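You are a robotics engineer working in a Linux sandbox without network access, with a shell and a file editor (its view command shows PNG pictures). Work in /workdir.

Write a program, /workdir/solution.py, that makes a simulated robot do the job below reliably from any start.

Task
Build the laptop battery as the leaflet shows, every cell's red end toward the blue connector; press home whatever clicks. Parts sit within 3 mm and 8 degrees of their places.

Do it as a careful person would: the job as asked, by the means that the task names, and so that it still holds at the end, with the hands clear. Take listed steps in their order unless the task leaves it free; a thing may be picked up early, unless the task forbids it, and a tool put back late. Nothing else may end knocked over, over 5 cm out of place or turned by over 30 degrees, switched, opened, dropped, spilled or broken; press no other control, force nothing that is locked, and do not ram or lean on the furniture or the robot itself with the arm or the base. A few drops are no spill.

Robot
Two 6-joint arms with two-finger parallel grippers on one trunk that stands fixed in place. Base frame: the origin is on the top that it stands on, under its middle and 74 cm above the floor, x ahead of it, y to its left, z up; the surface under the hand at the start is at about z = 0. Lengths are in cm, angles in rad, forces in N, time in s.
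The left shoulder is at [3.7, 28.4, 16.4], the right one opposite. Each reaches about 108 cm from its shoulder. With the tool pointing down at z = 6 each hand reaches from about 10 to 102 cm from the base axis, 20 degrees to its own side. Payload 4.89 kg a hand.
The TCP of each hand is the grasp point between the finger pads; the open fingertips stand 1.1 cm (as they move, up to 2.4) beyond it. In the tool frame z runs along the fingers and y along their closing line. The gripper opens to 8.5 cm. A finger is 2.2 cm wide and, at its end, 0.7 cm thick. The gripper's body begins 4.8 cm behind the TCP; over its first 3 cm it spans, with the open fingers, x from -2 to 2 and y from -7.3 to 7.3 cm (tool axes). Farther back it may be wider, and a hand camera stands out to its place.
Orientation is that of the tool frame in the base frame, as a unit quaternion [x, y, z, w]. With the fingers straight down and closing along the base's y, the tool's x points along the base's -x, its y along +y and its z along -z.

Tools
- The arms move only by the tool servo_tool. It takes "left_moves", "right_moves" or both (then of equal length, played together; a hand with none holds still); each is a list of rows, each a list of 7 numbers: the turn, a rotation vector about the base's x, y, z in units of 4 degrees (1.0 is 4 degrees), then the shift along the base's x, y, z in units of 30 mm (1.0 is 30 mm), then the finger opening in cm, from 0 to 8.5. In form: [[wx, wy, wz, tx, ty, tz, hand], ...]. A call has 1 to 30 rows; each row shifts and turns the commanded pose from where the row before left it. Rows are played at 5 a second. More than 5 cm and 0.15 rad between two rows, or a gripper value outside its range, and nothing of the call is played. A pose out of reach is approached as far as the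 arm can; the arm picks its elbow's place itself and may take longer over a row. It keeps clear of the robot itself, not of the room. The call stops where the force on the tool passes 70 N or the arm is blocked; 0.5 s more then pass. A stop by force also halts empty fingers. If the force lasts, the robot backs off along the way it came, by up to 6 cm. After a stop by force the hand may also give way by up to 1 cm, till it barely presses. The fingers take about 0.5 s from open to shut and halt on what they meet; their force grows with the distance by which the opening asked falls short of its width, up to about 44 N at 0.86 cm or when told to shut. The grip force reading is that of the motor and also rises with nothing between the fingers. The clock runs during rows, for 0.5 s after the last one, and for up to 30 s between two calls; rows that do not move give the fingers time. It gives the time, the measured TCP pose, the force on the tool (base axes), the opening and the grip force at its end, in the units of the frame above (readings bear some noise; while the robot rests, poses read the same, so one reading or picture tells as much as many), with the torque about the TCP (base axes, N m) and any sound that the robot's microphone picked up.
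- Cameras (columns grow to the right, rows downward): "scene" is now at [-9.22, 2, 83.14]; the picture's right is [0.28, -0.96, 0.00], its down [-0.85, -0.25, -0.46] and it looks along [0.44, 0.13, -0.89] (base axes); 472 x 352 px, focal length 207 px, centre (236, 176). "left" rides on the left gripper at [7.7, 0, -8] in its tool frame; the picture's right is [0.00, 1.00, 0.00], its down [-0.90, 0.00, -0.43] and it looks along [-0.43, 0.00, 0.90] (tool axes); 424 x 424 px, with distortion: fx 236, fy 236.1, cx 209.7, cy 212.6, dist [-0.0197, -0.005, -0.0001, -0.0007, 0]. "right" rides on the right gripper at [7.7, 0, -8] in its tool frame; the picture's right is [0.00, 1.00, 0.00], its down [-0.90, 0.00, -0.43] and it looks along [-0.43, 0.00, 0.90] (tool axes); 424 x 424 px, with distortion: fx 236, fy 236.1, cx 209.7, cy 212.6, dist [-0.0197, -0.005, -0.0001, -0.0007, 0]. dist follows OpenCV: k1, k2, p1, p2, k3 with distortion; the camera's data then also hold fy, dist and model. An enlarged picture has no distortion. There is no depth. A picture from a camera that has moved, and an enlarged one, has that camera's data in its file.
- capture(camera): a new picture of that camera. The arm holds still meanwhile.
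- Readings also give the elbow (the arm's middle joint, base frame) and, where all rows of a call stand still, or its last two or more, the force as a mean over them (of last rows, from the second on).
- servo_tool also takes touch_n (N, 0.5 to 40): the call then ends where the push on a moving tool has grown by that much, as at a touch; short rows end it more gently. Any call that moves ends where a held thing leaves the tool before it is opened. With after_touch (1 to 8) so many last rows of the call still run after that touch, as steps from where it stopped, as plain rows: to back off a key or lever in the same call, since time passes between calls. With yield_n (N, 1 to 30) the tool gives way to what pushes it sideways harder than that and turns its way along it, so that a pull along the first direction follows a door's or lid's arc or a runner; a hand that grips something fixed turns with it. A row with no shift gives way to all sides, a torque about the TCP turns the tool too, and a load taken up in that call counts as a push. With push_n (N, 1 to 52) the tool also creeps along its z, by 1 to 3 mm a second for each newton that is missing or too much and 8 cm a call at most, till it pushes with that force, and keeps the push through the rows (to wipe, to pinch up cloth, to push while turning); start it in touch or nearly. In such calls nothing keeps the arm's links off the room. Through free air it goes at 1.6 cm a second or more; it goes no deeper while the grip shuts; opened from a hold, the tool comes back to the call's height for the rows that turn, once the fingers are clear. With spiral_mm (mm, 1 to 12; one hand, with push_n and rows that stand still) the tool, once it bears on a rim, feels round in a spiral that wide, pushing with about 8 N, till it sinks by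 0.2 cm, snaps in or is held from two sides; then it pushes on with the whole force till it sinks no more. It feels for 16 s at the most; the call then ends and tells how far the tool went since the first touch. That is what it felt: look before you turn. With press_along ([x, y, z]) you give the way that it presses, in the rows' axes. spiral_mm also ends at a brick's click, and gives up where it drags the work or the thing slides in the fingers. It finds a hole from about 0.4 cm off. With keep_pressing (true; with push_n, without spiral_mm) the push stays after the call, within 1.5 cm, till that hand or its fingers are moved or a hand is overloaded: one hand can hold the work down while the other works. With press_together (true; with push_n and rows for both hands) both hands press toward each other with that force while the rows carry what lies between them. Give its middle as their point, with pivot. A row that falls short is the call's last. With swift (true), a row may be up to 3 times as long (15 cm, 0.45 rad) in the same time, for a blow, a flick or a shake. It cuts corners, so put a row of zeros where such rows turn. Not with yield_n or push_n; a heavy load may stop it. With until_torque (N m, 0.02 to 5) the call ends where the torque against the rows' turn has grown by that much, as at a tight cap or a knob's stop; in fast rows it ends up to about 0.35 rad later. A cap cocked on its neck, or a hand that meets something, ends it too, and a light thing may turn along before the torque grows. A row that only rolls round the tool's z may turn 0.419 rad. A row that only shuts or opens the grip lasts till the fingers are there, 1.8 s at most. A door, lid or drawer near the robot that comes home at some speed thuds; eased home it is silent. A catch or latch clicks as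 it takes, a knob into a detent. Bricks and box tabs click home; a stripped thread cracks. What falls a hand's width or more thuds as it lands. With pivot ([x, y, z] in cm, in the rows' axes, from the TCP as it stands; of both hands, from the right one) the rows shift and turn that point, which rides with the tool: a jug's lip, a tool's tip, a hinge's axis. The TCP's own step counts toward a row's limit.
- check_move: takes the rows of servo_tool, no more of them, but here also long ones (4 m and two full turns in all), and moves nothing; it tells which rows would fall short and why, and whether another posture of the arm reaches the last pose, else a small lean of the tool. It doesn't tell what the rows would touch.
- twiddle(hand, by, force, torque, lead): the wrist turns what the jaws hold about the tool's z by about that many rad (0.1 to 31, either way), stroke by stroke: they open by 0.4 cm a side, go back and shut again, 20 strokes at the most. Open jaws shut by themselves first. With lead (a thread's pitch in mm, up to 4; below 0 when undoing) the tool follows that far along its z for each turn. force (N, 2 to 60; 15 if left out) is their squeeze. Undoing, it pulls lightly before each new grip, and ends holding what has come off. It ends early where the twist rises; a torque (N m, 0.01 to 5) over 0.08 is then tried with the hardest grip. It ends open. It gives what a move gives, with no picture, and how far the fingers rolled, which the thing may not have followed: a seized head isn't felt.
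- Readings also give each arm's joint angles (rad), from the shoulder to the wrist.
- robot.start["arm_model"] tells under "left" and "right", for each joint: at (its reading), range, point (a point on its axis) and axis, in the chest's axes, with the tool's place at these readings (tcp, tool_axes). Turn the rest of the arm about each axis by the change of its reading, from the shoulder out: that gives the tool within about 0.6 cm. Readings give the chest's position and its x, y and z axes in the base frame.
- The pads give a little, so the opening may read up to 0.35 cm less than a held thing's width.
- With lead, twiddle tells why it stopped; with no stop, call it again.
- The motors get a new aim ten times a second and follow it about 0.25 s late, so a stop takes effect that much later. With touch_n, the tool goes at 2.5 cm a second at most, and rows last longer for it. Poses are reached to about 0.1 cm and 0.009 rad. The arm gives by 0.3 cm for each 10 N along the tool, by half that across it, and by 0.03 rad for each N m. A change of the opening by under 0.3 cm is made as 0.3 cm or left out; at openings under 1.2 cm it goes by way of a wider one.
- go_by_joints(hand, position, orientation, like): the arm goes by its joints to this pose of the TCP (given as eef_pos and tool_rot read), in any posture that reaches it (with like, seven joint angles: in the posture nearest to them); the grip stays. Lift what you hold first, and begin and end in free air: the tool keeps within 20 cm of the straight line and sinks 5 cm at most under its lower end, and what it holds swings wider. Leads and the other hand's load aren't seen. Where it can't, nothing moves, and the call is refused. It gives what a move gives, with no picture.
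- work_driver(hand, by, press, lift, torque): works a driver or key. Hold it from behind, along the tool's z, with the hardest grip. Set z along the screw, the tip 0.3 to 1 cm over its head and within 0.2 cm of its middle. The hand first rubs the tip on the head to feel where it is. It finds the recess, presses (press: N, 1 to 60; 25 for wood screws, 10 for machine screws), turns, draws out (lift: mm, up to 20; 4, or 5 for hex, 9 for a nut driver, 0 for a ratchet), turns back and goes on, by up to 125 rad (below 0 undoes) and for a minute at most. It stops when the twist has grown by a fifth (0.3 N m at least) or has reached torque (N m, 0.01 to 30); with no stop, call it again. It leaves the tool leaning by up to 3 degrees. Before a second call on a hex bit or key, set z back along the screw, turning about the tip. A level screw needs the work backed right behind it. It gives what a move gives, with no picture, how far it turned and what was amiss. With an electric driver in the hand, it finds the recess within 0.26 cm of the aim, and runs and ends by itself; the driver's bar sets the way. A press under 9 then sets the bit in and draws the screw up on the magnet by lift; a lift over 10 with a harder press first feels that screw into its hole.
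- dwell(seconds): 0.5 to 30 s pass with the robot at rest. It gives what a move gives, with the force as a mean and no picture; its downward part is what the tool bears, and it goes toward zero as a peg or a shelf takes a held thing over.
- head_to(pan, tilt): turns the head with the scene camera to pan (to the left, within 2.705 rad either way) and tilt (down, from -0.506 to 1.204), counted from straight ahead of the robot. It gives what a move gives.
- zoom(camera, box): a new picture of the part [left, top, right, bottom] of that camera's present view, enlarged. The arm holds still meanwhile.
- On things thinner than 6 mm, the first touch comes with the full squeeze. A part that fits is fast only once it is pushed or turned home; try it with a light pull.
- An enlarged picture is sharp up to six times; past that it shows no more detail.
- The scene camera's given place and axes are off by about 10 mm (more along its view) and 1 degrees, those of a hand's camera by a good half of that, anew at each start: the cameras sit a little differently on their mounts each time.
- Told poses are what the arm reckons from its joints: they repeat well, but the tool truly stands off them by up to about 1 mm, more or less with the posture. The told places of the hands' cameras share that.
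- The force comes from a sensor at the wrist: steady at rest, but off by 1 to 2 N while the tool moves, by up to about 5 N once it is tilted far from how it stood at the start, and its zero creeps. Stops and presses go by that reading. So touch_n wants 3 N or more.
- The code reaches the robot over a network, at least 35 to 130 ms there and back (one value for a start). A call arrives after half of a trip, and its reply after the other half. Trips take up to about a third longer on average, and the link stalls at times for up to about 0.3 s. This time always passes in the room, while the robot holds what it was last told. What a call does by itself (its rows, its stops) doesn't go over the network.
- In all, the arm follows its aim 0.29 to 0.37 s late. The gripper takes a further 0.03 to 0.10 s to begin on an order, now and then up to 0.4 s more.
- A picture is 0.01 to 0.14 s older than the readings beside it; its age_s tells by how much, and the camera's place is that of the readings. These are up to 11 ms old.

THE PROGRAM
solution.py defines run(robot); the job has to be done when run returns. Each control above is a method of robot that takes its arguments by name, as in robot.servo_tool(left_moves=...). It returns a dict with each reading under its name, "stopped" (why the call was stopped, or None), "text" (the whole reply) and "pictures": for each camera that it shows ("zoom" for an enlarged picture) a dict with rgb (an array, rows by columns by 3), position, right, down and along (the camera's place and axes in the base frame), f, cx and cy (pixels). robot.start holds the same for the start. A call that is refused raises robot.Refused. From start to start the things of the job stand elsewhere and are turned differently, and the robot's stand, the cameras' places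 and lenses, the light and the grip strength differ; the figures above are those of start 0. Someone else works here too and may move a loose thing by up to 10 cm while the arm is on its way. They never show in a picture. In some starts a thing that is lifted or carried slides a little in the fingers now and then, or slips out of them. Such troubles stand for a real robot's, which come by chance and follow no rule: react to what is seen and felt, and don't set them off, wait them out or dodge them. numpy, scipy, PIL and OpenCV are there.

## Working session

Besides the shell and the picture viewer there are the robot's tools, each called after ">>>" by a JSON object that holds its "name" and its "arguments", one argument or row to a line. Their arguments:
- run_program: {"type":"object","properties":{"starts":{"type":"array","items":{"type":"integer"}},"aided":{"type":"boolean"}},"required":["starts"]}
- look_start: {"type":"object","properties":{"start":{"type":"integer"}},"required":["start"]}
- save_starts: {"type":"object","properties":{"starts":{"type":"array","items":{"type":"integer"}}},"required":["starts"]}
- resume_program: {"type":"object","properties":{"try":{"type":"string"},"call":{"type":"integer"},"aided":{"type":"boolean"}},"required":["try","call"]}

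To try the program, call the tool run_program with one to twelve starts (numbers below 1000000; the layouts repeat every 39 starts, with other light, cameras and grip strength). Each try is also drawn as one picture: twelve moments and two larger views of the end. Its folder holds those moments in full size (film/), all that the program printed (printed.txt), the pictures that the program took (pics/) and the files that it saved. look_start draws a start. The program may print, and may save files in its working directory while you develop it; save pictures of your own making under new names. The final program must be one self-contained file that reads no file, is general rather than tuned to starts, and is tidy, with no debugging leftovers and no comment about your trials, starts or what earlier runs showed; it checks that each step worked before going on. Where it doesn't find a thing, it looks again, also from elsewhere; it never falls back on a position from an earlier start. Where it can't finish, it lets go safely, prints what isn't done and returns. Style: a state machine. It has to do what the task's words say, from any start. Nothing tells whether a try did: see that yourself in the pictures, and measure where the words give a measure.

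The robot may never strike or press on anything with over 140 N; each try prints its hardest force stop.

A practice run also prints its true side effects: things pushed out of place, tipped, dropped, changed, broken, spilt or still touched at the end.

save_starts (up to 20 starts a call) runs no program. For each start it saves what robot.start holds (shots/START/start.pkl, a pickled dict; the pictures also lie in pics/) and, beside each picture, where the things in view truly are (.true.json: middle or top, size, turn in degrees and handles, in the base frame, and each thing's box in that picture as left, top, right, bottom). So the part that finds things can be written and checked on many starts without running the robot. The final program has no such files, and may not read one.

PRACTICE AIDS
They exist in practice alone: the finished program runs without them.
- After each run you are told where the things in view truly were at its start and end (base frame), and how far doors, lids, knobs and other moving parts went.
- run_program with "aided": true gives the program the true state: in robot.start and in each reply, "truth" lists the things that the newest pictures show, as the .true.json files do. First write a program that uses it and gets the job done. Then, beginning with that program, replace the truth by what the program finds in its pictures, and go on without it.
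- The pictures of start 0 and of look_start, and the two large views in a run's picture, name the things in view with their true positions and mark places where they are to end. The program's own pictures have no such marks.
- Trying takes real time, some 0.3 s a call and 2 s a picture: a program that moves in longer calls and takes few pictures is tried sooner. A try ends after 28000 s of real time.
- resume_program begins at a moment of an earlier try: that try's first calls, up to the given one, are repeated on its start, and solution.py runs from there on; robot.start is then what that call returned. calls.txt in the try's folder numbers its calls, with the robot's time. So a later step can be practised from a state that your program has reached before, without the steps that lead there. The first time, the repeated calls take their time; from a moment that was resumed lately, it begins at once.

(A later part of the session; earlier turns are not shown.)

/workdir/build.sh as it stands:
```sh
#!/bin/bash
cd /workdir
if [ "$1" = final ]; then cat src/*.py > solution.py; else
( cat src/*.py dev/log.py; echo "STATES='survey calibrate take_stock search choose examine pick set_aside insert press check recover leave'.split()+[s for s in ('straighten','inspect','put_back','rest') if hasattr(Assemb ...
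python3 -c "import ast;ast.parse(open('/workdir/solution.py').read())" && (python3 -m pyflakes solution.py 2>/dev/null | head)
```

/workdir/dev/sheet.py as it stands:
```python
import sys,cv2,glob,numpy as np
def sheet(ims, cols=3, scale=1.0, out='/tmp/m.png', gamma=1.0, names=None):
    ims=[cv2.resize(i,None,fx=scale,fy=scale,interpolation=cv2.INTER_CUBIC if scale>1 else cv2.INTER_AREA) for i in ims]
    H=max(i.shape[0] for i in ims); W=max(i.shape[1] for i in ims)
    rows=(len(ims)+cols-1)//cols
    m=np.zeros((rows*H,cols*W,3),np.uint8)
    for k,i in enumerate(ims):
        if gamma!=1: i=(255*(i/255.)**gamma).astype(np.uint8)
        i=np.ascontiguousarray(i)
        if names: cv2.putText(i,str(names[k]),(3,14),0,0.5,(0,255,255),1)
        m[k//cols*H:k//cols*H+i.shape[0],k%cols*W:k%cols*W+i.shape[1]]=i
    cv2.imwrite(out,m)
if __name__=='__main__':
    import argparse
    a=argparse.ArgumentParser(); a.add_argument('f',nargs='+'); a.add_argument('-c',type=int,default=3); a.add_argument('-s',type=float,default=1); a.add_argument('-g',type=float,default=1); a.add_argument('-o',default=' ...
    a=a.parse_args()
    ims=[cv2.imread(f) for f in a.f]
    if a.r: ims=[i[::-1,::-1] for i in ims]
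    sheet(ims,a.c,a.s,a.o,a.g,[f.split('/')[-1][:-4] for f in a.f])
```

```bash
cd /workdir; cat src/e_parts.py
```

```text
# ---------------------------------------------------------------- the parts
# A part's own axes are the shell's axes once it is in its place.

class Grip:
    """A way to hold a part: the hand's pose in the part's frame, and what the hold is good for."""

    def __init__(self, part_pose, hand, width, purpose, cost, landing=None):
        self.part_pose, self.hand, self.width, self.purpose, self.cost = part_pose, hand, width, purpose, cost
        self.landing = landing
        self.opening = None

    @property
    def tool(self):
        return self.part_pose @ self.hand


def hand_at(pad_end, approach, closing, width):
    """The hand whose fingertips have their middle at pad_end."""
    return Pose(pad_end - fingertip(width) * approach, np.column_stack([np.cross(closing, approach), closing, approach]))


def lowest_axis(pose):
    """The own axis of a pose, with its sign, that points most nearly down."""
    index = np.argmax(np.abs(pose.R[2]))
    return -np.sign(pose.R[2, index]) * np.eye(3)[index]


class Kind:
    """What all parts of one kind have in common."""

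    name, size, tint = "", None, ""
    closing = (Y,)          # own axes along which the fingers may close to put it in
    depth = 0.6             # how far the fingertips reach below its top
    leans = (0, 12, -12)    # how the hand may lean about the closing line for that
    slacks = (1.1, 0.6)     # how much wider than the part the fingers open to reach for it
    release = 0.4           # and to let go of it in the shell
    twins = (0, 180)        # turns about its z after which it looks the same
    entry = 1.3             # height over its seat at which it can first meet something
    press = 0               # force that it may take to click home
    field = 8.0             # span of a close picture
    free = vec(0.6, 0.6, 0.3, 4, 4, 10)

    def outlines(self, view, pose):
        """Convex pieces of the model: own points, the tint that sets it off, and whether it has more or less of it."""
        return [(corners(self.size), self.tint, 1)]

    def solid(self, pose):
        return Solid(pose, self.size)

    def points(self):
        return skin(*[(-s / 2, s / 2) for s in self.size], 0.8)

    def extent(self, direction):
        """How far the part reaches from its middle in one of its own directions."""
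        return np.abs(direction) @ self.size / 2

    def measure(self, pose, views, reach=0.6):
        return fit(self, pose, views, self.free, reach=reach)

    def upright(self, pose):
        return pose.R[2, 2] > 0.9

    def holds(self, pose, closing, depth, leans, shifts, purpose, cost):
        """Grips from above, closing along an own axis."""
        down = lowest_axis(pose)
        width = 2 * self.extent(closing)
        for sign in (1, -1):
            for lean in leans:
                approach = turn(closing, lean) @ down
                for shift in shifts:
                    rise = PAD_HALF * abs(np.sin(np.radians(lean)))
                    pad_end = down * (depth - rise - self.extent(down)) + shift * np.cross(closing, down)
                    yield Grip(pose, hand_at(pad_end, approach, sign * closing, width), width, purpose,
                               cost + abs(lean) / 12 + abs(shift))

    def grips(self, pose, place):
        if self.upright(pose):
            for rank, closing in enumerate(self.closing):
                yield from self.holds(pose, closing, place.depth or self.depth, self.leans, (0,), "fit", 2 * rank)
        yield from self.moving_grips(pose)

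    def moving_grips(self, pose):
        down = lowest_axis(pose)
        height = 2 * self.extent(down)
        for closing in np.eye(3):
            if abs(closing @ down) < 0.5 and 2 * self.extent(closing) < 7.5:
                yield from self.holds(pose, closing, min(1.1, height - 0.12), (0, 15, -15, 30, -30), (0, 0.6, -0.6), "move", 10)


class Plate(Kind):
    name, size, tint = "contact plate", vec(0.12, 4.6, 1.8), "bright"
    closing, depth, slacks, release, entry = (X,), 0.72, (1.2,), 1.1, 1.2
    free = vec(0.6, 0.6, 0.12, 4, 1, 6)
    DOMES = 1.1

    def outlines(self, view, pose):
        pieces = [(corners(self.size * (1, 1, 0), (0, 0, 0.9)), "bright", 1)] if self.upright(pose) else []
        facing = unit(pose.local(view.camera.p))[0]
        if abs(facing) > 0.22:
            for y in (-self.DOMES, self.DOMES):
                dome = [ring((np.sign(facing) * x, y, 0), r, Y, UP, 16) for x, r in ((0.06, 0.44), (0.125, 0.22))]
                pieces.append((np.vstack(dome), "gold", 1))
        return pieces

    def solid(self, pose):
        return Solid(pose, (0.3, 4.6, 1.8))

    def spot(self, view, bench):
        domes = [middle for middle, area, _ in view.blobs(view.tint("gold") > 0.3, bench.top + 0.9) if 0.08 < area < 1.0]
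        for i, a in enumerate(domes):
            for b in domes[:i]:
                if abs(np.linalg.norm(a - b) - 2 * self.DOMES) < 0.3:
                    yield flat_pose((a + b) / 2, wrap(bearing(a - b), 180) - 90)

    def moving_grips(self, pose):
        return []


class Cell(Kind):
    name, size, tint = "cell", vec(6.5, 1.8, 1.8), "cell"
    depth, leans, twins, entry, field = 1.2, (0, 10, -10), (0,), 2.1, 10.0
    free = vec(0.8, 0.8, 0.6, 8, 8, 12)

    def outlines(self, view, pose):
        def tube(*xs):
            return np.vstack([ring((x, 0, 0), 0.89, Y, UP) for x in xs])
        return [(tube(-3.25, 3.16), "cell", 1), (tube(2.2, 3.16), "red", 1)]

    def solid(self, pose):
        return Solid(pose, self.size, cylinder=True)

    def extent(self, direction):
        return 3.25 * abs(direction[0]) + 0.9 * np.hypot(*direction[1:])

    def measure(self, pose, views, reach=0.6):
        pose, support = fit(self, pose, views, self.free, reach=reach)
        x = pose.R[:, 0]
        return Pose(pose.p, axes(x, UP - x[2] * x)), support

    def spot(self, view, bench):
        for band, area, _ in view.blobs(view.tint("red") > 0.5, bench.top + 0.9):
            if 0.7 < area < 7:
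                band = bench.settle(view, band, 0.9)
                body = np.array([(-x, y, 0) for x in np.linspace(1, 5.6, 10) for y in (-0.6, 0, 0.6)])
                green = [view.sample(view.tint("green"), view.project(flat_pose(band, yaw)(body))).mean() for yaw in range(0, 360, 4)]
                if max(green) > 0.6:
                    yield flat_pose(band, 4 * np.argmax(green)) @ Pose((-2.7, 0, 0))

    def grips(self, pose, place):
        for roll in (0, 15, -15, 28, -28):
            rolled = pose @ Pose((0, 0, 0), turn(X, roll))
            cost = abs(roll) / 12
            yield from self.holds(rolled, Y, place.depth or self.depth, self.leans, (0, 0.4, -0.4), "fit", cost)
            yield from self.holds(rolled, Y, 1.35, (0, 20, -20, 32, -32, 42, -42), (0, 1.4, -1.4), "move", 10 + cost)
        yield from self.holds(pose, X, 1.3, (0, 20, -20), (0,), "move", 16)


class Block(Kind):
    """A small box that goes in with its marked face up, and may have to be rolled over for that."""

    mark = ""
    field, slacks = 6.0, (0.9, 0.5)
    free = vec(0.5, 0.5, 0.6, 15, 15, 15)
    FACES = (np.eye(3), turn(X, 90), turn(Y, 90))
    ROLL = 78

    def spot(self, view, bench):
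        mask = cv2.morphologyEx((view.tint(self.tint) > 0.4).astype(np.uint8), cv2.MORPH_OPEN, np.ones((3, 3))) > 0
        for middle, area, outline in view.blobs(mask, bench.top + min(self.size) / 2):
            _, length, width, heading = rectangle(outline)
            if 0.2 < area / np.prod(np.sort(self.size)[1:]) < 2.6 and width > 0.75 * min(self.size) and length < 1.7 * np.linalg.norm(self.size):
                yield flat_pose(bench.settle(view, middle, min(self.size) / 2), heading)

    def solid(self, pose):
        return Solid(pose, self.size)

    def recognise(self, place, views):
        """The pose of the box near place, whichever way up it lies."""
        masks, middles = [], []
        for view in views:
            mask = cv2.morphologyEx((view.tint(self.tint) > 0.5).astype(np.uint8), cv2.MORPH_CLOSE, np.ones((9, 9))) > 0
            blobs = [b for b in view.blobs(mask, place[2]) if b[1] > 0.4 * np.prod(np.sort(self.size)[:2])]
            if not blobs:
                return flat_pose(place, 0), 0.0
            outline = view.project(min(blobs, key=lambda b: np.linalg.norm(b[0] - place))[2]).astype(np.float32)
            moments = cv2.moments(outline)
            masks.append(outline)
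            middles.append(vec(moments["m10"], moments["m01"])[None] / max(moments["m00"], 1e-6))
        middle = triangulate(views[0], middles[0], views[-1], middles[-1])[0][0]
        if not np.linalg.norm(middle - place) < 3:
            return flat_pose(place, 0), 0.0

        def overlap(pose):
            total = 0
            for view, mask in zip(views, masks):
                hull = cv2.convexHull(view.project(pose(corners(self.size))).astype(np.float32))
                both = cv2.intersectConvexConvex(hull, mask)[0]
                total += both / (cv2.contourArea(hull) + cv2.contourArea(mask) - both)
            return total

        tips = [(np.eye(3), 0)] + [(turn(axis, sign * 25), 0.02) for axis in (X, Y) for sign in (1, -1)]
        results = []
        for face in self.FACES:
            for tip, doubt in tips:
                poses = [Pose(middle, turn(UP, yaw) @ tip @ face) for yaw in range(0, 360 if doubt else 180, 10)]
                scores = [overlap(pose) - doubt for pose in poses]
                results.append((max(scores), doubt, poses[np.argmax(scores)]))
        results.sort(key=lambda r: -r[0])
        tried = [r[2] for rank, r in enumerate(results) if rank < 3 or not r[1]]
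        return max((self.measure(pose, views, 0.3) for pose in tried), key=lambda r: r[1] + 0.3 * np.abs(r[0].R[2]).max())

    def marking(self, view, pose):
        """The share of its top face that shows the mark; None if that face is not in plain view."""
        face = pose([(x, y, self.size[2] / 2) for x in np.linspace(-0.42, 0.42, 15) * self.size[0]
                     for y in np.linspace(-0.42, 0.42, 25) * self.size[1]])
        pixels = view.project(face)
        if unit(view.camera.p - pose.p) @ pose.R[:, 2] < 0.25 or not view.inside(pixels).all():
            return None
        own = view.sample(view.tint(self.tint), pixels) > 0.5
        marked = self.marked(view, pixels) & ~own
        return marked.mean() if own.mean() > 0.3 and (own | marked).mean() > 0.7 else None

    def orient(self, pose, views):
        """The pose with its z out of the marked face; None if neither end face shows."""
        sides = (pose, pose @ Pose((0, 0, 0), turn(X, 180)))
        shares = [max((s for s in (self.marking(view, side) for view in views) if s is not None), default=None) for side in sides]
        if shares[0] is None and shares[1] is None:
            return None
        return sides[int(np.argmax([0.04 if share is None else share for share in shares]))]

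    def grips(self, pose, place):
        yield from super().grips(pose, place)
        down = lowest_axis(pose)
        if down[2] > 0.5:
            side = np.eye(3)[np.argmin(self.size[:2])]
            aims = (side, -side)
        else:
            aims = () if self.upright(pose) else (-UP,)
        for aim in aims:
            closing = np.cross(down, aim)
            width = 2 * self.extent(closing)
            landing = turn(closing, self.ROLL) @ down
            for rank, lean in enumerate((35, 43, 28)):
                approach = turn(closing, lean) @ down
                pad = np.cross(approach, closing) * PAD_HALF
                lowest = (self.extent(down) - 0.12 - abs(pad @ down), self.extent(landing) - abs(pad @ landing), 0)
                pad_end = np.linalg.solve(np.array([down, landing, closing]), lowest)
                for sign in (1, -1):
                    yield Grip(pose, hand_at(pad_end, approach, sign * closing, width), width, "roll", 3 + rank, landing)


class Fuse(Block):
    name, size, tint = "thermal fuse", vec(1.2, 0.7, 1.4), "gold"
    depth, leans, entry, press = 0.5, (0,), 1.2, 30

    def marked(self, view, pixels):
        return view.sample(view.saturation, pixels) < 0.4


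class Connector(Block):
    name, size, tint = "connector", vec(1.2, 2.4, 2.2), "blue"
    depth, leans, entry, press = 0.5, (0,), 1.4, 30

    def marked(self, view, pixels):
        return view.sample(view.rgb[..., 0] - 0.9 * view.rgb[..., 2], pixels) > 0


class Circuit(Kind):
    name, size, tint = "protection board", vec(12.0, 0.3, 1.9), "green"
    depth, leans, slacks, release, twins, field = 0.45, (0,), (1.0,), 0.36, (0,), 15.0
    free = vec(0.8, 0.8, 0.15, 5, 5, 6)

    def spot(self, view, bench):
        for _, _, outline in view.blobs(view.tint("green") > 0.4, bench.top + 0.95):
            middle, length, width, heading = rectangle(outline)
            if 11 < length < 14 and width < 2.6:
                ahead = bearing(bench.board.R[:, 0])
                yield flat_pose(middle, ahead + wrap(heading - ahead, 180))


class Clamp(Kind):
    name, size, tint = "cell clamp", vec(1.6, 3.4, 0.4), "bright"
    closing, depth, leans, release, entry, press, field = (X,), 0.32, (0,), 0.6, 0.7, 48, 6.0
    free = vec(0.6, 0.6, 0.5, 2, 2, 10)

    def outlines(self, view, pose):
        return [(corners(self.size), "bright", 1), (ring((0, 0, 0.2), 0.16, X, Y, 12), "bright", -1)]

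    def spot(self, view, bench):
        pale = (view.against_ground(bench.top) > 1.22) & (view.saturation < 0.25)
        for _, area, outline in view.blobs(pale, bench.top + 1.1):
            middle, length, width, heading = rectangle(outline)
            if 2.9 < length < 4.2 and 1.2 < width < 2.2 and area > 0.75 * length * width:
                yield flat_pose(middle - 0.1 * UP, wrap(heading, 180) - 90)


class Cover(Kind):
    name, size, tint = "upper shell", vec(24.18, 5.6, 1.7), "dark"
    depth, leans, slacks, release, twins, entry, press, field = 1.1, (0,), (1.4, 0.8), 1.0, (0,), 1.9, 48, 29.0
    free = vec(0.8, 0.8, 0.2, 1, 1, 4)
    LABEL_SIZE, LABEL_MIDDLE = vec(14.5, 4.03, 0), vec(-1.8, 0, 0.85)

    def outlines(self, view, pose):
        return [(corners(self.size), "dark", 1), (corners(self.LABEL_SIZE, self.LABEL_MIDDLE), "dark", -1)]

    def spot(self, view, bench):
        dark = view.value < 0.38 * np.percentile(view.value, 85)
        light = cv2.morphologyEx((~dark).astype(np.uint8), cv2.MORPH_OPEN, np.ones((2, 2))) > 0
        for _, _, outline in view.blobs(light, bench.top + 1.7):
            middle, length, width, heading = rectangle(outline)
            if abs(length - self.LABEL_SIZE[0]) < 1.5 and abs(width - self.LABEL_SIZE[1]) < 0.8:
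                poses = [flat_pose(middle, heading + flip) @ Pose(-self.LABEL_MIDDLE) for flip in (0, 180)]
                long_end = [(x, y, 0.85) for x in (9.2, 9.8) for y in (-2, -1, 0, 1, 2)]
                yield min(poses, key=lambda pose: view.sample(view.value, view.project(pose(long_end))).mean())

    def moving_grips(self, pose):
        return self.holds(pose, Y, self.depth, (0, 15, -15), (0, 3, -3), "move", 10)


class Base(Kind):
    name, size = "lower shell", SHELL_SIZE

    def outlines(self, view, pose):
        return [(corners(self.size, (0, 0, 0.5)), "dark", 1)]


PLATE, CELL, FUSE, CONNECTOR, CIRCUIT, CLAMP, COVER, BASE = (
    Plate(), Cell(), Fuse(), Connector(), Circuit(), Clamp(), Cover(), Base())
LOOSE_KINDS = (PLATE, CELL, FUSE, CONNECTOR, CIRCUIT, CLAMP, COVER)


class Place:
    """One place in the shell that a part is to take."""

    def __init__(self, kind, middle, drop=0.0, depth=None):
        self.kind, self.seat = kind, Pose(middle)
        self.drop = drop        # how far over its seat the fingers have to let go, for want of room
        self.depth = depth
        self.filled, self.tries = False, 0

    def __str__(self):
        return "%s at (%.1f, %.1f) cm from the shell's middle" % (self.kind.name, *self.seat.p[:2])


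def leaflet_steps():
    return ([Place(PLATE, (slot, MIDDLE_RIB, 1.1)) for slot in SLOTS]
            + [Place(CELL, (bay, ROWS[0], 1.1), drop=0.42) for bay in BAYS]
            + [Place(CELL, (bay, ROWS[1], 1.1), drop=1.0) for bay in BAYS]
            + [Place(FUSE, (10.855, -1.595, 1.2), drop=0.2), Place(CONNECTOR, (10.845, 0.605, 1.4))]
            + [Place(CIRCUIT, (BAYS[1], 2.305, 1.15), drop=0.3)]
            + [Place(CLAMP, (peg, MIDDLE_RIB, 2.23)) for peg in PEGS]
            + [Place(COVER, (0, 0, 1.85))])


class Part:
    """A loose part that has been seen."""

    def __init__(self, kind, pose):
        self.kind, self.pose, self.failures = kind, pose, 0
```

```bash
cd /workdir; cat src/f_bench.py; cat dev/log.py dev/trace.py dev/off.py
```

```text
# ---------------------------------------------------------------- what is known of the bench

class Bench:
    """The job board with all that stands on it and round it."""

    # The holders that stand on the job board, as (middle, size) in the shell's frame.
    HOLDERS = ([((u, -6.5, 0.4), (1.3, 1.0, 0.8)) for u in (17.5, 21.3, 25.1, 28.9)]
               + [((u, -8.0, 0.4), (0.9, 1.6, 0.8)) for u in (-3.6, 3.6)]
               + [((u, 1.7, 0.4), (1.0, 2.0, 0.8)) for u in (18.0, 23.2, 28.4)])
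    # Flat stretches of the board where a part can be put down, in the same frame.
    CLEARINGS = ([(u, v) for u in (21, 25, 17.5, 29) for v in (8, 10.5)] + [(u, v) for u in (-19, -24, -29) for v in (9, 11)]
                 + [(u, -10.8) for u in (10, -10, 0, 20)] + [(u, 9.5) for u in (0, 7, -7)])

    def __init__(self, shell):
        self.board = self.shell = shell
        self.places = leaflet_steps()
        self.parts, self.clutter = [], []
        self.leaflet = leaflet_pose(shell((2, 15.5, -1)), bearing(shell.R[:, 0]))
        self.leaflet_width = 64

    @property
    def top(self):
        return self.board.p[2]

    def over_board(self, p):
        return np.all(np.abs(self.board.local(p) - BOARD_MIDDLE)[:2] < BOARD_SIZE[:2] / 2)

    def over_shell(self, p, margin=0.0):
        return np.all(np.abs(self.shell.local(p))[:2] < SHELL_SIZE[:2] / 2 + margin)

    def settle(self, view, point, height):
        """The spot along the line of sight to point that lies height over the board, or over the table."""
        pixel = view.project(point)
        spot = view.at_height(pixel, self.top + height)
        return spot if self.over_board(spot) else view.at_height(pixel, self.top - BOARD_SIZE[2] + height)

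    def leaflet_solids(self):
        sheet = vec(self.leaflet_width, LEAFLET_SIZE[1], 3)
        stand = flat_pose(self.leaflet.p, bearing(self.leaflet.R[:, 0]))
        return [Solid(self.leaflet @ Pose((0, sheet[1] / 2, -1.5)), sheet),
                Solid(stand @ Pose((0, 10.5, 0)), (self.leaflet_width, 20, 1))]

    def hidden(self, eye, point):
        """Whether the leaflet stands between an eye and a point."""
        return self.leaflet_solids()[0].distance(np.linspace(eye, point, 60)).min() < 0

    def solids(self, without=None, shell=True, loose=True):
        solids = [Solid(self.board @ Pose((0, 0, -6)), (300, 300, 10)), Solid(self.board @ Pose(BOARD_MIDDLE), BOARD_SIZE)]
        solids += self.leaflet_solids() + self.clutter
        solids += [Solid(self.board @ Pose(middle), size) for middle, size in self.HOLDERS]
        if shell:
            solids.append(Solid(self.shell.raised(0.6), (SHELL_SIZE[0], SHELL_SIZE[1], 1.2)))
            solids.append(Solid(self.board.raised(0.25), (SHELL_SIZE[0] + 1.8, SHELL_SIZE[1] + 1.8, 0.5)))
            solids += [Solid(self.shell @ Pose((peg, MIDDLE_RIB, 1.2)), (0.6, 0.4, 2.5)) for peg in PEGS]
            solids += [place.kind.solid(self.shell @ place.seat) for place in self.places if place.filled]
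        if loose:
            solids += [part.kind.solid(part.pose) for part in self.parts if part is not without]
        return solids

    def accounted_for(self, kind, pose):
        """Whether something seen at pose is a thing that is known already."""
        for place in self.places:
            if place.filled and (place.kind is kind or kind is CELL and place.kind is CIRCUIT):
                if place.kind.solid(self.shell @ place.seat).distance(pose.p)[0] < 0.3:
                    return True
        if kind is FUSE and any(part.kind in (PLATE, CONNECTOR) and part.kind.solid(part.pose).distance(pose.p)[0] < 0.6 for part in self.parts):
            return True
        return (any(part.kind is kind and part.pose.cm_from(pose) < 1.4 for part in self.parts)
                or any(solid.distance(pose.p)[0] < -0.5 for solid in self.clutter))

    def take_in(self, view):
        """Adds the loose parts and the cloth that a picture shows."""
        for _, area, outline in view.blobs(view.tint("orange") > 0.5, self.top + 1):
            middle, length, width, heading = rectangle(outline)
            if area > 25 and width > 3:
                self.clutter.append(Solid(flat_pose(middle, heading), (length + 1, width + 1, 9)))
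        for kind in LOOSE_KINDS:
            if all(place.filled for place in self.places if place.kind is kind):
                continue
            for pose in kind.spot(view, self):
                if self.hidden(view.camera.p, pose.p) or not view.inside(view.project(pose.p), 8):
                    continue
                if kind in (CELL, COVER, CIRCUIT):
                    pose, support = kind.measure(pose, [view], 0.9)
                    if support < 0.35:
                        continue
                if not self.accounted_for(kind, pose):
                    self.parts.append(Part(kind, pose))


# ======== dev logging
import pickle, time
np.set_printoptions(precision=2, suppress=True, linewidth=220)
LOG = []; TAG = ['']; TRUTH = [[]]; NOW = [0]
_snap = Arm.snap
def snap(self, target=None, field=None):
    robot = self.robot; orig = robot.zoom; got = {}
    class P:
        def __getattr__(s, k): return getattr(robot, k)
        def zoom(s, **kw): got['r'] = orig(**kw); return got['r']
    self.robot = P()
    try: v = _snap(self, target, field)
    finally: self.robot = robot
    r = got['r']; TRUTH[0] = r.get('truth', []); pic = dict(r['pictures']['zoom'])
    v.index = len(LOG)
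    LOG.append(dict(tag=TAG[0], arm=self.name, pic=pic, tool=(self.pose.p, self.pose.R), width=self.width, truth=TRUTH[0], target=target, bias=self.bias,
                    mount=(self.mount.p, self.mount.R), white=self.white))
    return v
Arm.snap = snap
def save(**kw): pickle.dump(dict(log=LOG, **kw), open('log.pkl', 'wb'))
import traceback, copy, sys, os
ASM=[None]; CALLS=[0]; T0=time.time()
def _truth(kind,p):
    key={'cell':'green battery','upper shell':'upper battery','lower shell':'lower battery'}.get(kind.name,kind.name)
    T=[t for t in TRUTH[0] if key in t['name']]
    if not T: return ''
    t=min(T,key=lambda t:np.linalg.norm(np.array(t['centre'])-p)); return 'T%s y%s t%s'%(t['centre'],t.get('yaw'),t.get('tilt'))
FITS=[]; DEPTH=[0]
_fit=fit
def fit(kind,start,views,spread,frame=np.eye(3),reach=0.5):
    pose,s=_fit(kind,start,views,spread,frame,reach)
    FITS.append(dict(state=TAG[0],kind=kind.name,start=(start.p,start.R),views=[v.index for v in views],spread=spread,frame=frame,reach=reach,pose=(pose.p,pose.R),support=s))
    if not DEPTH[0]:
        d=frame.T@(pose.p-start.p); w=np.degrees(frame.T@rotvec(pose.R@start.R.T))
        print('   fit#%d %s v%s sup %.2f p %s yaw %.1f tilt %.1f d %s w %s %s'%(len(FITS)-1,kind.name,[v.index for v in views],s,pose.p,bearing(pose.R[:,0]),angle_between(pose.R[:,2],UP),d,w.round(1),_truth(kind,pose.p)))
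    return pose,s
def _quiet(cls,name,show):
    f=getattr(cls,name)
    def g(self,*a,**k):
        DEPTH[0]+=1
        try: r=f(self,*a,**k)
        finally: DEPTH[0]-=1
        show(self,r); return r
    setattr(cls,name,g)
_quiet(Block,'recognise',lambda s,r:print('   recognise %s sup %.2f p %s R2 %s %s'%(s.name,r[1],r[0].p,r[0].R[2],_truth(s,r[0].p))))
_quiet(Bench,'take_in',lambda s,r:None)
_feel=Arm.feel
def feel(self,goal,*a,**k):
    r=_feel(self,goal,*a,**k); print('   feel',a,'touch' if r else 'free','left',self.pose.p-goal.p,'dR',np.degrees(rotvec(self.pose.R@goal.R.T)).round(1),'F',self.force,'w',self.width); return r
Arm.feel=feel
_read=Arm.read
def read(self,reply):
    _read(self,reply); NOW[0]=reply.get('t',0)
    for l in reply['text'].split('\n'):
        if not l.startswith(('t:','left','right','chest','head','stops so far')) and 'as much as was asked' not in l: print('   !!',l[:200])
Arm.read=read
_plan=Assembly.plan_grip
def plan_grip(self):
    r=_plan(self); g=self.grip
    print('   plan',self.arm.name,(g.purpose,round(g.cost,2),'open %.2f'%g.opening,'roll %d'%self.arm.roll(g.tool),g.tool.R[:,2]) if r else None); return r
Assembly.plan_grip=plan_grip
def _state(name):
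    f=getattr(Assembly,name)
    def g(self):
        TAG[0]=name
        print('[%s] t=%.0f call=%d %s'%(name,NOW[0],CALLS[0],('%s %s'%(self.place.kind.name,self.place.seat.p[:2])) if self.place and name in('examine','insert') else ''),flush=True)
        if name=='choose': checkpoint(self)
        r=f(self)
        if name=='take_stock':
            print('   leaflet',self.bench.leaflet.p,self.bench.leaflet_width,'clutter',[c.pose.p for c in self.bench.clutter])
            print('   '+'; '.join('%s %s %d'%(p.kind.name,p.pose.p.round(1),bearing(p.pose.R[:,0])) for p in self.bench.parts))
        return r
    setattr(Assembly,name,g)
for n in STATES: _state(n)
CHECK={}
def checkpoint(asm): pass
class Counted:
    def __init__(s,r): s._r=r
    def __getattr__(s,k):
        f=getattr(s._r,k)
        if k in('start','Refused'): return f
        def g(*a,**kw): CALLS[0]+=1; return f(*a,**kw)
        return g
def run(robot):
    import io
    out=open('trace.txt','w'); real=sys.stdout
    class Tee:
        def write(s,x): out.write(x); out.flush()
        def flush(s): pass
    sys.stdout=Tee()
    try:
        asm=ASM[0]=Assembly(Counted(robot)); asm.run()
    except BaseException: print(traceback.format_exc())
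    sys.stdout=real; out.close()
    save(fits=FITS)
    L=open('trace.txt').read().split('\n')
    notes=[l[:110] for l in L if l and not l.startswith(('[','   ')) or '!!' in l and 'click' not in l]
    print('real %.0f s |'%(time.time()-T0),' | '.join(notes[-10:]))
"""offline helpers: load logs as Views"""
import sys,pickle,glob
sys.path.insert(0,'/workdir/dev')
from sheet import sheet
for f in sorted(glob.glob('/workdir/src/*.py')): exec(compile(open(f).read(),f,'exec'))
np.set_printoptions(precision=2,suppress=True,linewidth=220)
class FakeArm:
    def __init__(s,name): s.name=name; s.mount=Pose((0,0,0)); s.white=None
def load(run,final_mount=True):
    D=pickle.load(open(f'/workdir/runs/{run}/log.pkl','rb')); arms={n:FakeArm(n) for n in('left','right')}; V=[]
    for l in D['log']:
        a=arms[l['arm']]; a.pose=Pose(*l['tool']); a.width=l['width']; a.white=l['white']; a.mount=Pose(*l['mount'])
        v=View(l['pic'],a); v.tag=l['tag']; v.truth=l['truth']; v.target=l['target']; v.raw=l['pic']['rgb']; v.index=len(V); V.append(v)
    return D,arms,V
def draw(v,kind=None,pose=None,img=None,col=(0,255,255)):
    if img is None: img=np.ascontiguousarray(v.raw[:,:,::-1])
    if kind is not None:
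        for pts,t,s in kind.outlines(v,pose):
            h=cv2.convexHull((v.project(pose(pts))*16).astype(np.int32)); cv2.polylines(img,[h],True,col,1,cv2.LINE_AA,4)
    return img
def show(ims,cols=4,scale=0.8,names=None,gamma=1): sheet([i[::-1,::-1] for i in ims],cols,scale,names=names,gamma=gamma)
```

```bash
cd /workdir; cat src/g_task.py
```

```text
# ---------------------------------------------------------------- the job

def viewpoint(target, distance, zenith, azimuth, off):
    """The hand whose camera sees target from that way, off degrees from the line of the fingers."""
    rotation = turn(UP, azimuth + 180) @ turn(Y, off - zenith) @ DOWN
    sight = rotation @ vec(-np.sin(np.radians(off)), 0, np.cos(np.radians(off)))
    return Pose(target - distance * sight - rotation @ CAMERA.p, rotation)


class Assembly:
    """The state machine.  Each state is a method that returns the name of the next state."""

    TRIES = 12
    HOVER = 3.5
    NUDGES = ((0, 0), (0, 1), (0, -1), (1, 0), (-1, 0), (0, 2), (0, -2), (1, 1), (-1, -1), (1, -1), (-1, 1))

    def __init__(self, robot):
        self.left, self.right = Arm(robot, "left"), Arm(robot, "right")
        self.bases = [Solid(Pose(arm.base * (1, 1, 0), turn(Y, 90)), (44, 16, 16), cylinder=True) for arm in (self.left, self.right)]
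        self.bench = None
        self.arm = self.place = self.part = self.grip = self.held = None
        self.views = []
        self.sighted_by = None
        self.setbacks = 0

    def run(self):
        state = "survey"
        while state != "end":
            try:
                state = getattr(self, state)()
            except Trouble as trouble:
                print("%s: %s" % (state, trouble))
                self.setbacks += 1
                if state == "leave":
                    break
                state = "recover" if self.setbacks < 60 else "leave"
        self.report()

    def report(self):
        missing = [str(place) for place in (self.bench.places if self.bench else leaflet_steps()) if not place.filled]
        print("Not done: " + "; ".join(missing) if missing else "The battery is built.")

    # getting about

    def other(self, arm):
        return self.right if arm is self.left else self.left

    def post(self, arm, middle):
        """Where a hand waits, with a view of its half of the bench."""
        return Pose((36, middle + (27 if arm is self.left else -35), 42), turn(Y, 8) @ DOWN)

    def station(self, arm, name):
        if arm.station != name:
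            goal = self.post(arm, self.bench.board.p[1]) if name == "post" else arm.posed(vec(25, 14 * arm.side, 62), -UP, 0)
            if name == "overhead":
                self.station(arm, "post")
            self.go(arm, goal, opening=OPEN)
            arm.station = name

    def make_way(self, arm, target):
        """Puts the other arm where it leaves room for this one to work at target."""
        other = self.other(arm)
        crossing = other.side * (target[1] - self.bench.board.p[1]) > 14
        if (other.station == "overhead") != crossing and arm.station is None or arm.station == "overhead":
            self.station(arm, "post")
        self.station(other, "overhead" if crossing else "post")

    def load(self):
        return None if self.held is None else self.held(self.part.kind.points())

    def go(self, arm, goal, opening=None):
        stops = arm.route(goal, self.bench.solids(), opening, self.load() if arm is self.arm else None)
        if stops is None:
            raise Trouble("no free way for the %s arm" % arm.name)
        arm.move(*stops, opening=opening)

    def look(self, arm, target, distance=19, zenith=6, azimuth=180, leeway=180):
        """Brings the camera to where it sees target from about that way; False if it can't get there."""
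        options = [(abs(swing) / 45 + (far - 1) * 5 + abs(off - zenith) / 10 + abs(steeper) / 8,
                    viewpoint(target, distance * far, zenith + steeper, azimuth + swing, off))
                   for far in (1, 1.4) for swing in range(-150, 181, 30) if abs(swing) <= leeway
                   for steeper in (0, 14) for off in (6, 22)]
        solids, asked = self.bench.solids(), 0
        for _, goal in sorted(options, key=lambda option: option[0]):
            if asked < 12 and arm.clearance(goal, arm.opening, solids + self.bases) > 1.2 and not self.bench.hidden(goal(CAMERA.p), target):
                asked += 1
                stops = arm.route(goal, solids)
                if stops:
                    arm.move(*stops)
                    return True
        return False

    def sight_shell(self, arm, over=0.0):
        """Measures from above where the shell lies now; it can slide a little between its brackets."""
        bench = self.bench
        self.make_way(arm, bench.shell.p)
        if not self.look(arm, bench.shell((np.clip(over, -3, 3), 0, 1)), 22, 4, bearing(-bench.board.R[:, 1]), 30):
            raise Trouble("no view of the shell")
        views = [arm.snap(bench.shell((u, 0, 1)), 12) for u in (-8, 8)]
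        start = Pose((*bench.shell.p[:2], arm.board_height), bench.shell.R)
        shell, support = fit(BASE, start, views, vec(0.3, 0.3, 0.001, 0.001, 0.001, 1), reach=0.45)
        if support < 0.3:
            raise Trouble("the shell is not where it was")
        bench.shell, self.sighted_by = shell, arm

    # states: getting to know the bench

    def survey(self):
        """Finds the lower shell by the red plus signs on its floor."""
        for middle in (10, -5, 25):
            for arm in (self.left, self.right):
                arm.move(arm.aim.raised(max(0, 38 - arm.aim.p[2])), self.post(arm, middle))
            for arm, view in [(arm, arm.snap()) for arm in (self.left, self.right)]:
                dark = [m for m, area, _ in view.blobs(view.value < 0.4 * np.percentile(view.value, 85), 1.8) if 50 < area < 400 and 12 < m[0] < 58]
                for spot in sorted(dark, key=lambda m: m[0]):
                    shell = find_crosses(arm.snap(spot, 31), 1.0 + FLOOR)[0]
                    if shell is not None:
                        self.bench = Bench(shell)
                        return "calibrate"
        print("The lower shell is nowhere to be seen.")
        return "leave"

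    def calibrate(self):
        """Finds how each camera sits on its hand, from the plus signs seen from five ways."""
        bench = self.bench
        near = bearing(-bench.shell.R[:, 1])
        for arm in (self.left, self.right):
            if arm.calibrated:
                continue
            self.make_way(arm, bench.shell.p)
            target, sightings = bench.shell(CROSSES.mean(axis=0) - X), []
            for swing, zenith, distance, off in ((90, 36, 24, 18), (90, -8, 21, 12), (0, 2, 30, 12), (-90, -8, 21, 12), (-90, 36, 24, 18)):
                goal, solids = viewpoint(target, distance, zenith, near + swing, off), bench.solids()
                stops = arm.clearance(goal, OPEN, solids) > 0.8 and arm.route(goal, solids)
                if stops:
                    arm.move(*stops)
                    view = arm.snap(target, 22)
                    sightings.append((view, find_crosses(view, bench.top + FLOOR, bench.shell)[1]))
            if sum(len(crosses) >= 4 for _, crosses in sightings) < 4:
                raise Trouble("too few views of the plus signs")
            shell, error = solve_mount(arm, sightings, bench.shell)
            if error > 0.06:
                arm.mount = Pose((0, 0, 0))
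                raise Trouble("the views of the plus signs disagree")
            bench.board = bench.shell = shell
            arm.board_height, arm.calibrated = shell.p[2], True
        return "take_stock"

    def take_stock(self):
        """Finds the leaflet, which the arms must not touch, and the loose parts."""
        bench, arm = self.bench, self.right
        self.make_way(arm, bench.shell.p)
        views = []
        for u in (-8, 7):
            self.go(arm, Pose(bench.board((u, 1, 27)), turn(UP, bearing(bench.board.R[:, 1])) @ turn(Y, -8) @ DOWN), OPEN)
            views.append(arm.snap())
        leaflet = find_leaflet(*views, leaflet_pose(bench.board((2, 17, -1)), bearing(bench.board.R[:, 0])))
        if leaflet is not None:
            bench.leaflet, bench.leaflet_width = leaflet, LEAFLET_SIZE[0] + 1
        bench.take_in(arm.snap(bench.board((23, -3, 1)), 19))
        for arm in (self.right, self.left):
            self.station(arm, "post")
        for arm in (self.right, self.left):
            for u in (10, 37):
                bench.take_in(arm.snap(bench.board((-arm.side * u, 3, 0)), 44))
        return "choose"

    def search(self):
        """Looks over the bench, stretch by stretch, till a part of the wanted kind shows."""
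        bench, kind = self.bench, self.place.kind
        stretches = [(u, v) for u in (0, 22, -22, 44, -44) for v in (-6, 14)]
        lost = bench.board.local(self.part.pose.p if self.part else bench.shell.p)[:2]
        stretches.sort(key=lambda s: np.linalg.norm(s - lost))
        for index, (u, v) in enumerate([lost] + stretches + stretches):
            target = bench.board((u, v, 0))
            arm = self.left if u < -13 else self.right
            self.make_way(arm, target)
            self.go(arm, arm.aim, OPEN)
            azimuth = 180 if index <= len(stretches) else 180 + 60 * arm.side
            if self.look(arm, target, 34, 8 if index <= len(stretches) else 25, azimuth):
                bench.take_in(arm.snap(target, 30))
            if any(part.kind is kind for part in bench.parts):
                return "choose"
        print("No %s is to be found." % kind.name)
        return "leave"

    # states: one part

    def choose(self):
        """Takes the leaflet's next open place and a part for it."""
        bench = self.bench
        self.place = next((place for place in bench.places if not place.filled), None)
        if self.place is None:
            return "leave"
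        self.place.tries += 1
        if self.place.tries > self.TRIES:
            print("The %s could not be put in." % self.place)
            return "leave"
        parts = [part for part in bench.parts if part.kind is self.place.kind]
        if not parts:
            return "search"
        self.part = min(parts, key=lambda part: (not bench.over_shell(part.pose.p), part.failures, part.pose.cm_from(bench.shell)))
        return "examine"

    def examine(self):
        """Measures the part from close by and chooses the hand and the grip."""
        bench, part = self.bench, self.part
        on_left = part.pose.p[1] - bench.board.p[1] > (-14 if part.kind is CELL else 14)
        for arm in (self.left, self.right) if on_left else (self.right, self.left):
            self.arm = arm
            if np.linalg.norm((part.pose.p - arm.base)[:2]) > 92:
                continue
            if self.sighted_by is not arm:
                self.sight_shell(arm)
            self.make_way(arm, part.pose.p)
            if not self.look_closely():
                continue
            if part not in bench.parts:
                return "choose"
            if self.plan_grip():
                return "pick"
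        part.failures += 1
        neighbours = [p for p in bench.parts if p is not part and p.kind is not PLATE and p.kind.solid(p.pose).distance(part.pose.p)[0] < 4]
        if part.failures > 1 and neighbours and part.kind is self.place.kind:
            self.part = min(neighbours, key=lambda p: (p.failures, p.pose.cm_from(part.pose)))
            return "examine"
        return "choose"

    def look_closely(self):
        """Updates the part and its neighbours, or strikes it off if it isn't there; False if there is no view."""
        arm, bench, part, kind = self.arm, self.bench, self.part, self.part.kind
        if not self.look(arm, part.pose.p, max(19, kind.field * 0.85)):
            return False
        self.views = [arm.snap(part.pose.p, kind.field + 2)]
        if isinstance(kind, Block):
            pose, support = self.read_block()
        else:
            pose, support = kind.measure(part.pose, self.views, 0.9)
        if support < 0.45:
            print("The %s is not where it was." % kind.name)
            bench.parts.remove(part)
            bench.take_in(arm.snap(part.pose.p, 30))
            return True
        part.pose = pose
        for other in bench.parts:
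            if other is not part and other.kind in (CELL, COVER) and other.kind.solid(other.pose).distance(pose.p)[0] < 4:
                moved, support = other.kind.measure(other.pose, self.views)
                if support > 0.5:
                    other.pose = moved
        return True

    def read_block(self):
        """The pose of the fuse or the connector, with its z out of the marked face."""
        arm, part, kind = self.arm, self.part, self.part.kind
        if not self.look(arm, part.pose.p, 19, 35):
            raise Trouble("no side view of the %s" % kind.name)
        self.views.append(arm.snap(part.pose.p, kind.field + 2))
        pose, support = kind.recognise(part.pose.p, self.views)
        if support < 0.45:
            return pose, support
        for sign in sorted((1, -1), key=lambda s: s * pose.R[0, 2]):
            if kind.orient(pose, self.views) is None and self.look(arm, pose.p, 19, 38, bearing(sign * pose.R[:, 2]), 30):
                self.views.append(arm.snap(pose.p, kind.field))
                pose = kind.measure(pose, self.views, 0.3)[0]
        return kind.orient(pose, self.views) or pose, support

    def approach(self, tool):
        """The way out from a grip: up, within the plane of the pads."""
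        closing = tool.R[:, 1]
        return unit(UP - closing[2] * closing)

    def seat_for(self, held):
        """Of the seat's poses that look alike, the one that the hand reaches best with the part held so; or None."""
        arm, solids = self.arm, self.bench.solids(self.part, shell=False)
        seats = [self.bench.shell @ self.place.seat @ flat_pose((0, 0, 0), twin) for twin in self.place.kind.twins]
        seats = [seat for seat in seats if arm.clearance((seat @ held.inverse()).raised(0.3), arm.opening, solids[:4]) > 0.2]
        return min(seats, key=lambda seat: abs(arm.roll(seat @ held.inverse())), default=None)

    def plan_grip(self):
        """Chooses the best grip that has room and is in reach; False if there is none."""
        arm, part, kind = self.arm, self.part, self.part.kind
        solids = self.bench.solids(part) + self.bases
        ground, things = solids[:2], solids[2:]
        wanted = kind is self.place.kind
        grips = list(kind.grips(part.pose, self.place) if wanted else kind.moving_grips(part.pose))
        for grip in grips:
            grip.cost += abs(arm.roll(grip.tool)) / 120
        options = []
        for grip in sorted(grips, key=lambda g: g.cost):
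            if len(options) > 16 or grip.purpose == "fit" and self.seat_for(grip.hand.inverse()) is None:
                continue
            if arm.clearance(grip.tool, grip.width, ground) < 0.05:
                continue
            for slack in kind.slacks:
                room = min(arm.clearance(grip.tool.shifted(self.approach(grip.tool) * rise), min(OPEN, grip.width + slack), things) for rise in (0, 1, self.HOVER))
                if room > 0.08:
                    grip.opening = min(OPEN, grip.width + slack)
                    options.append((grip.cost + 3 * max(0, 0.5 - room) + kind.slacks[0] - slack, grip))
                    break
        options.sort(key=lambda option: option[0])
        for _, grip in options[min(part.failures, len(options) // 2):]:
            hover = grip.tool.shifted(self.approach(grip.tool) * self.HOVER)
            self.stops = arm.route(hover, self.bench.solids(), grip.opening, then=[grip.tool, grip.tool.raised(self.HOVER)])
            if self.stops:
                self.grip = grip
                return True
        return False

    def pick(self):
        """Looks once more from just above the part, takes it and lifts it."""
        arm, part, grip, kind = self.arm, self.part, self.grip, self.part.kind
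        arm.move(*self.stops, opening=grip.opening)
        view = arm.snap(part.pose.p, kind.field)
        pose = kind.measure(part.pose, self.views + [view], 0.35)[0]
        latest, support = fit(kind, pose, [view], vec(0.3, 0.3, 0.01, 0.1, 0.1, 5), reach=0.3)
        if support < 0.3 or latest.cm_from(pose) > 0.2:
            print("The %s has moved." % kind.name)
            return "choose"
        grip.part_pose, part.pose = pose @ part.pose.inverse() @ grip.part_pose, pose
        way = self.approach(grip.tool)
        arm.move(grip.tool.shifted(way * 2.2), step=1.0)
        if arm.feel(grip.tool, 5, step=0.25, fast_for=1.0) and arm.pose.cm_from(grip.tool) > 0.2:
            part.failures += 1
            raise Trouble("the fingers met something on the way to the %s" % kind.name)
        gripped_from = arm.pose
        width = arm.grip(0)
        if not max(0.06, grip.width - 0.35) < width < grip.width + 0.35:
            part.failures += 1
            raise Trouble("the fingers missed the %s" % kind.name)
        held = grip.hand.inverse()
        self.held = Pose(gripped_from.local(grip.part_pose.p) * (1, 0, 1), held.R)
        self.bench.parts.remove(part)
        if arm.feel(arm.aim.raised(1.2), 18, step=0.3):
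            raise Trouble("the %s is caught" % kind.name)
        arm.move(arm.aim.raised(self.HOVER - 1.2), step=1.0)
        return "insert" if grip.purpose == "fit" else "set_aside"

    def check_hold(self):
        """Measures where the part sits in the fingers now."""
        arm, kind = self.arm, self.part.kind
        if arm.width < max(0.06, self.grip.width - 0.4):
            raise Dropped("the fingers are empty")
        expected = arm.pose @ self.held
        view = arm.snap(expected.p, kind.field)
        pose, support = fit(kind, expected, [view], vec(0.12, 0.03, 0.08, 0.5, 3, 0.5), arm.pose.R, 0.35)
        if support > 0.45 and kind is not PLATE:
            self.held = arm.pose.inverse() @ pose
        return support

    def set_aside(self):
        """Puts the part down on a clear stretch of the board, rolled over if the grip is for that."""
        arm, bench, part, kind, grip = self.arm, self.bench, self.part, self.part.kind, self.grip
        down = lowest_axis(grip.part_pose) if grip.landing is None else grip.landing
        along = X if kind is CELL or abs(down[0]) < 0.1 and kind.size[0] > kind.size[1] else Y if abs(down[1]) < 0.1 else X
        resting = axes(along, -down).T
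        solids = bench.solids() + self.bases
        options = []
        for u, v in Bench.CLEARINGS:
            for yaw in range(0, 360, 45):
                pose = bench.board @ Pose((u, v, kind.extent(down)), turn(UP, yaw) @ resting)
                tool, body = pose @ self.held.inverse(), pose(kind.points())
                if arm.side * (pose.p[1] - bench.board.p[1]) < -14 or not all(map(bench.over_board, pose(corners(kind.size + 1)))):
                    continue
                room = min(solid.distance(body).min() for solid in solids[2:])
                squareness = abs(pose.R[:, 0] @ bench.board.R[:, 1]) if kind is CELL else abs(pose.R @ along @ bench.board.R[:, 0])
                cost = pose.cm_from(arm.pose) / 25 + abs(arm.roll(tool)) / 90 + 2 * squareness - min(room, 4)
                if room > 0.8:
                    options.append((cost, pose, tool))
        for _, pose, tool in sorted(options, key=lambda option: option[0])[:60]:
            if arm.clearance(tool, grip.opening, solids[2:]) > 0.6 and arm.clearance(tool.raised(0.3), grip.width, solids[:2]) > 0.1:
                stops = arm.route(tool.raised(self.HOVER), solids[:-2], grip.width, self.load(), then=[tool])
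                if stops:
                    break
        else:
            raise Trouble("no room to put the %s down" % kind.name)
        arm.move(*stops)
        arm.feel(tool.raised(-0.4), 4, fast_for=self.HOVER - 0.7)
        arm.move(arm.aim.raised(0.08))
        part.pose = arm.pose @ self.held
        self.let_go(grip.opening, self.approach(arm.aim))
        return "examine" if kind is self.place.kind else "choose"

    def let_go(self, opening, way=UP):
        arm = self.arm
        arm.grip(opening)
        self.held = None
        self.bench.parts.append(self.part)
        arm.move(arm.aim.shifted(way * 1.0), step=0.35)
        arm.move(arm.aim.shifted(way * self.HOVER), step=1.5)

    def insert(self):
        """Carries the part to its place and lowers it in by feel."""
        arm, bench, place, kind = self.arm, self.bench, self.place, self.place.kind
        seat = self.seat_for(self.held)
        self.go(arm, (seat @ self.held.inverse()).raised(kind.entry + 2))
        self.check_hold()
        self.sighted_by = None
        for du, dv in self.NUDGES:
            goal = (seat @ self.held.inverse()).shifted(bench.shell.R @ vec(du, dv, 0) * 0.12)
            arm.move(goal.raised(kind.entry + 0.5), step=0.7)
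            touched = arm.feel(goal.raised(place.drop or -0.2), 4)
            gap = (arm.pose @ self.held).p[2] - seat.p[2]
            if gap < place.drop + 0.25:
                break
            arm.move(arm.aim.raised(0.6), step=0.7)
        else:
            raise Trouble("the %s does not go in" % kind.name)
        if touched:
            arm.play([arm.aim.raised(0.05)])
        self.part.pose = seat
        self.let_go(self.grip.width + kind.release)
        self.views = [arm.snap(seat.p, kind.field)]
        return "press" if kind.press else "check"

    def press(self):
        """Presses on the part with shut fingers till it clicks home."""
        arm, place, kind = self.arm, self.place, self.place.kind
        top = self.part.pose @ Pose((0, 0, kind.size[2] / 2))
        for x in ((0, -8, 8) if kind is COVER else (0,)):
            tips = Pose(top((x, 0, 0)) + UP * fingertip(0), axes(arm.aim.R[:, 0], -UP))
            arm.move(tips.raised(2), opening=0)
            clicks = arm.clicks
            arm.feel(tips.raised(-1.6), kind.press, step=0.1, fast_for=1.3)
            arm.move(tips.raised(2), step=1.0)
        arm.move(arm.aim.raised(2), opening=4)
        self.views = [arm.snap(self.part.pose.p, kind.field)]
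        return "check"

    def check(self):
        """Looks whether the part sits in its place."""
        arm, bench, place, part, kind = self.arm, self.bench, self.place, self.part, self.place.kind
        self.sight_shell(arm, place.seat.p[0])
        self.views.append(arm.snap(part.pose.p, kind.field))
        part.pose, support = kind.measure(part.pose, self.views, 0.4)
        place.filled = True
        bench.parts.remove(part)
        return "choose"

    # states: trouble and the end

    def recover(self):
        """Frees the hands, so that the job can be taken up again from what is seen."""
        for arm in (self.left, self.right):
            arm.aim = arm.pose
            if arm.pose.p[2] < TRAVEL_HEIGHT:
                arm.grip(min(OPEN, max(arm.opening, arm.width + 0.6)))
                arm.move(arm.aim.raised(TRAVEL_HEIGHT - arm.pose.p[2]), step=1.0)
        if self.held is not None:
            self.part.pose = self.arm.pose @ self.held
            self.held = None
        self.sighted_by = None
        if self.bench is None:
            return "survey"
        return "choose" if self.bench.parts or self.place else "calibrate"

    def leave(self):
        """Takes both hands clear of the work."""
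        if self.bench is not None:
            for arm in sorted((self.left, self.right), key=lambda arm: arm.station == "overhead"):
                self.station(arm, "post")
        return "end"


def run(robot):
    Assembly(robot).run()
```

```bash
cd /workdir; ./build.sh; ls runs | tail -8; nproc
```

```text
012_start0
013_start0
014_start0
015_start0
016_start0
016_start12
016_start17
016_start4
2
```

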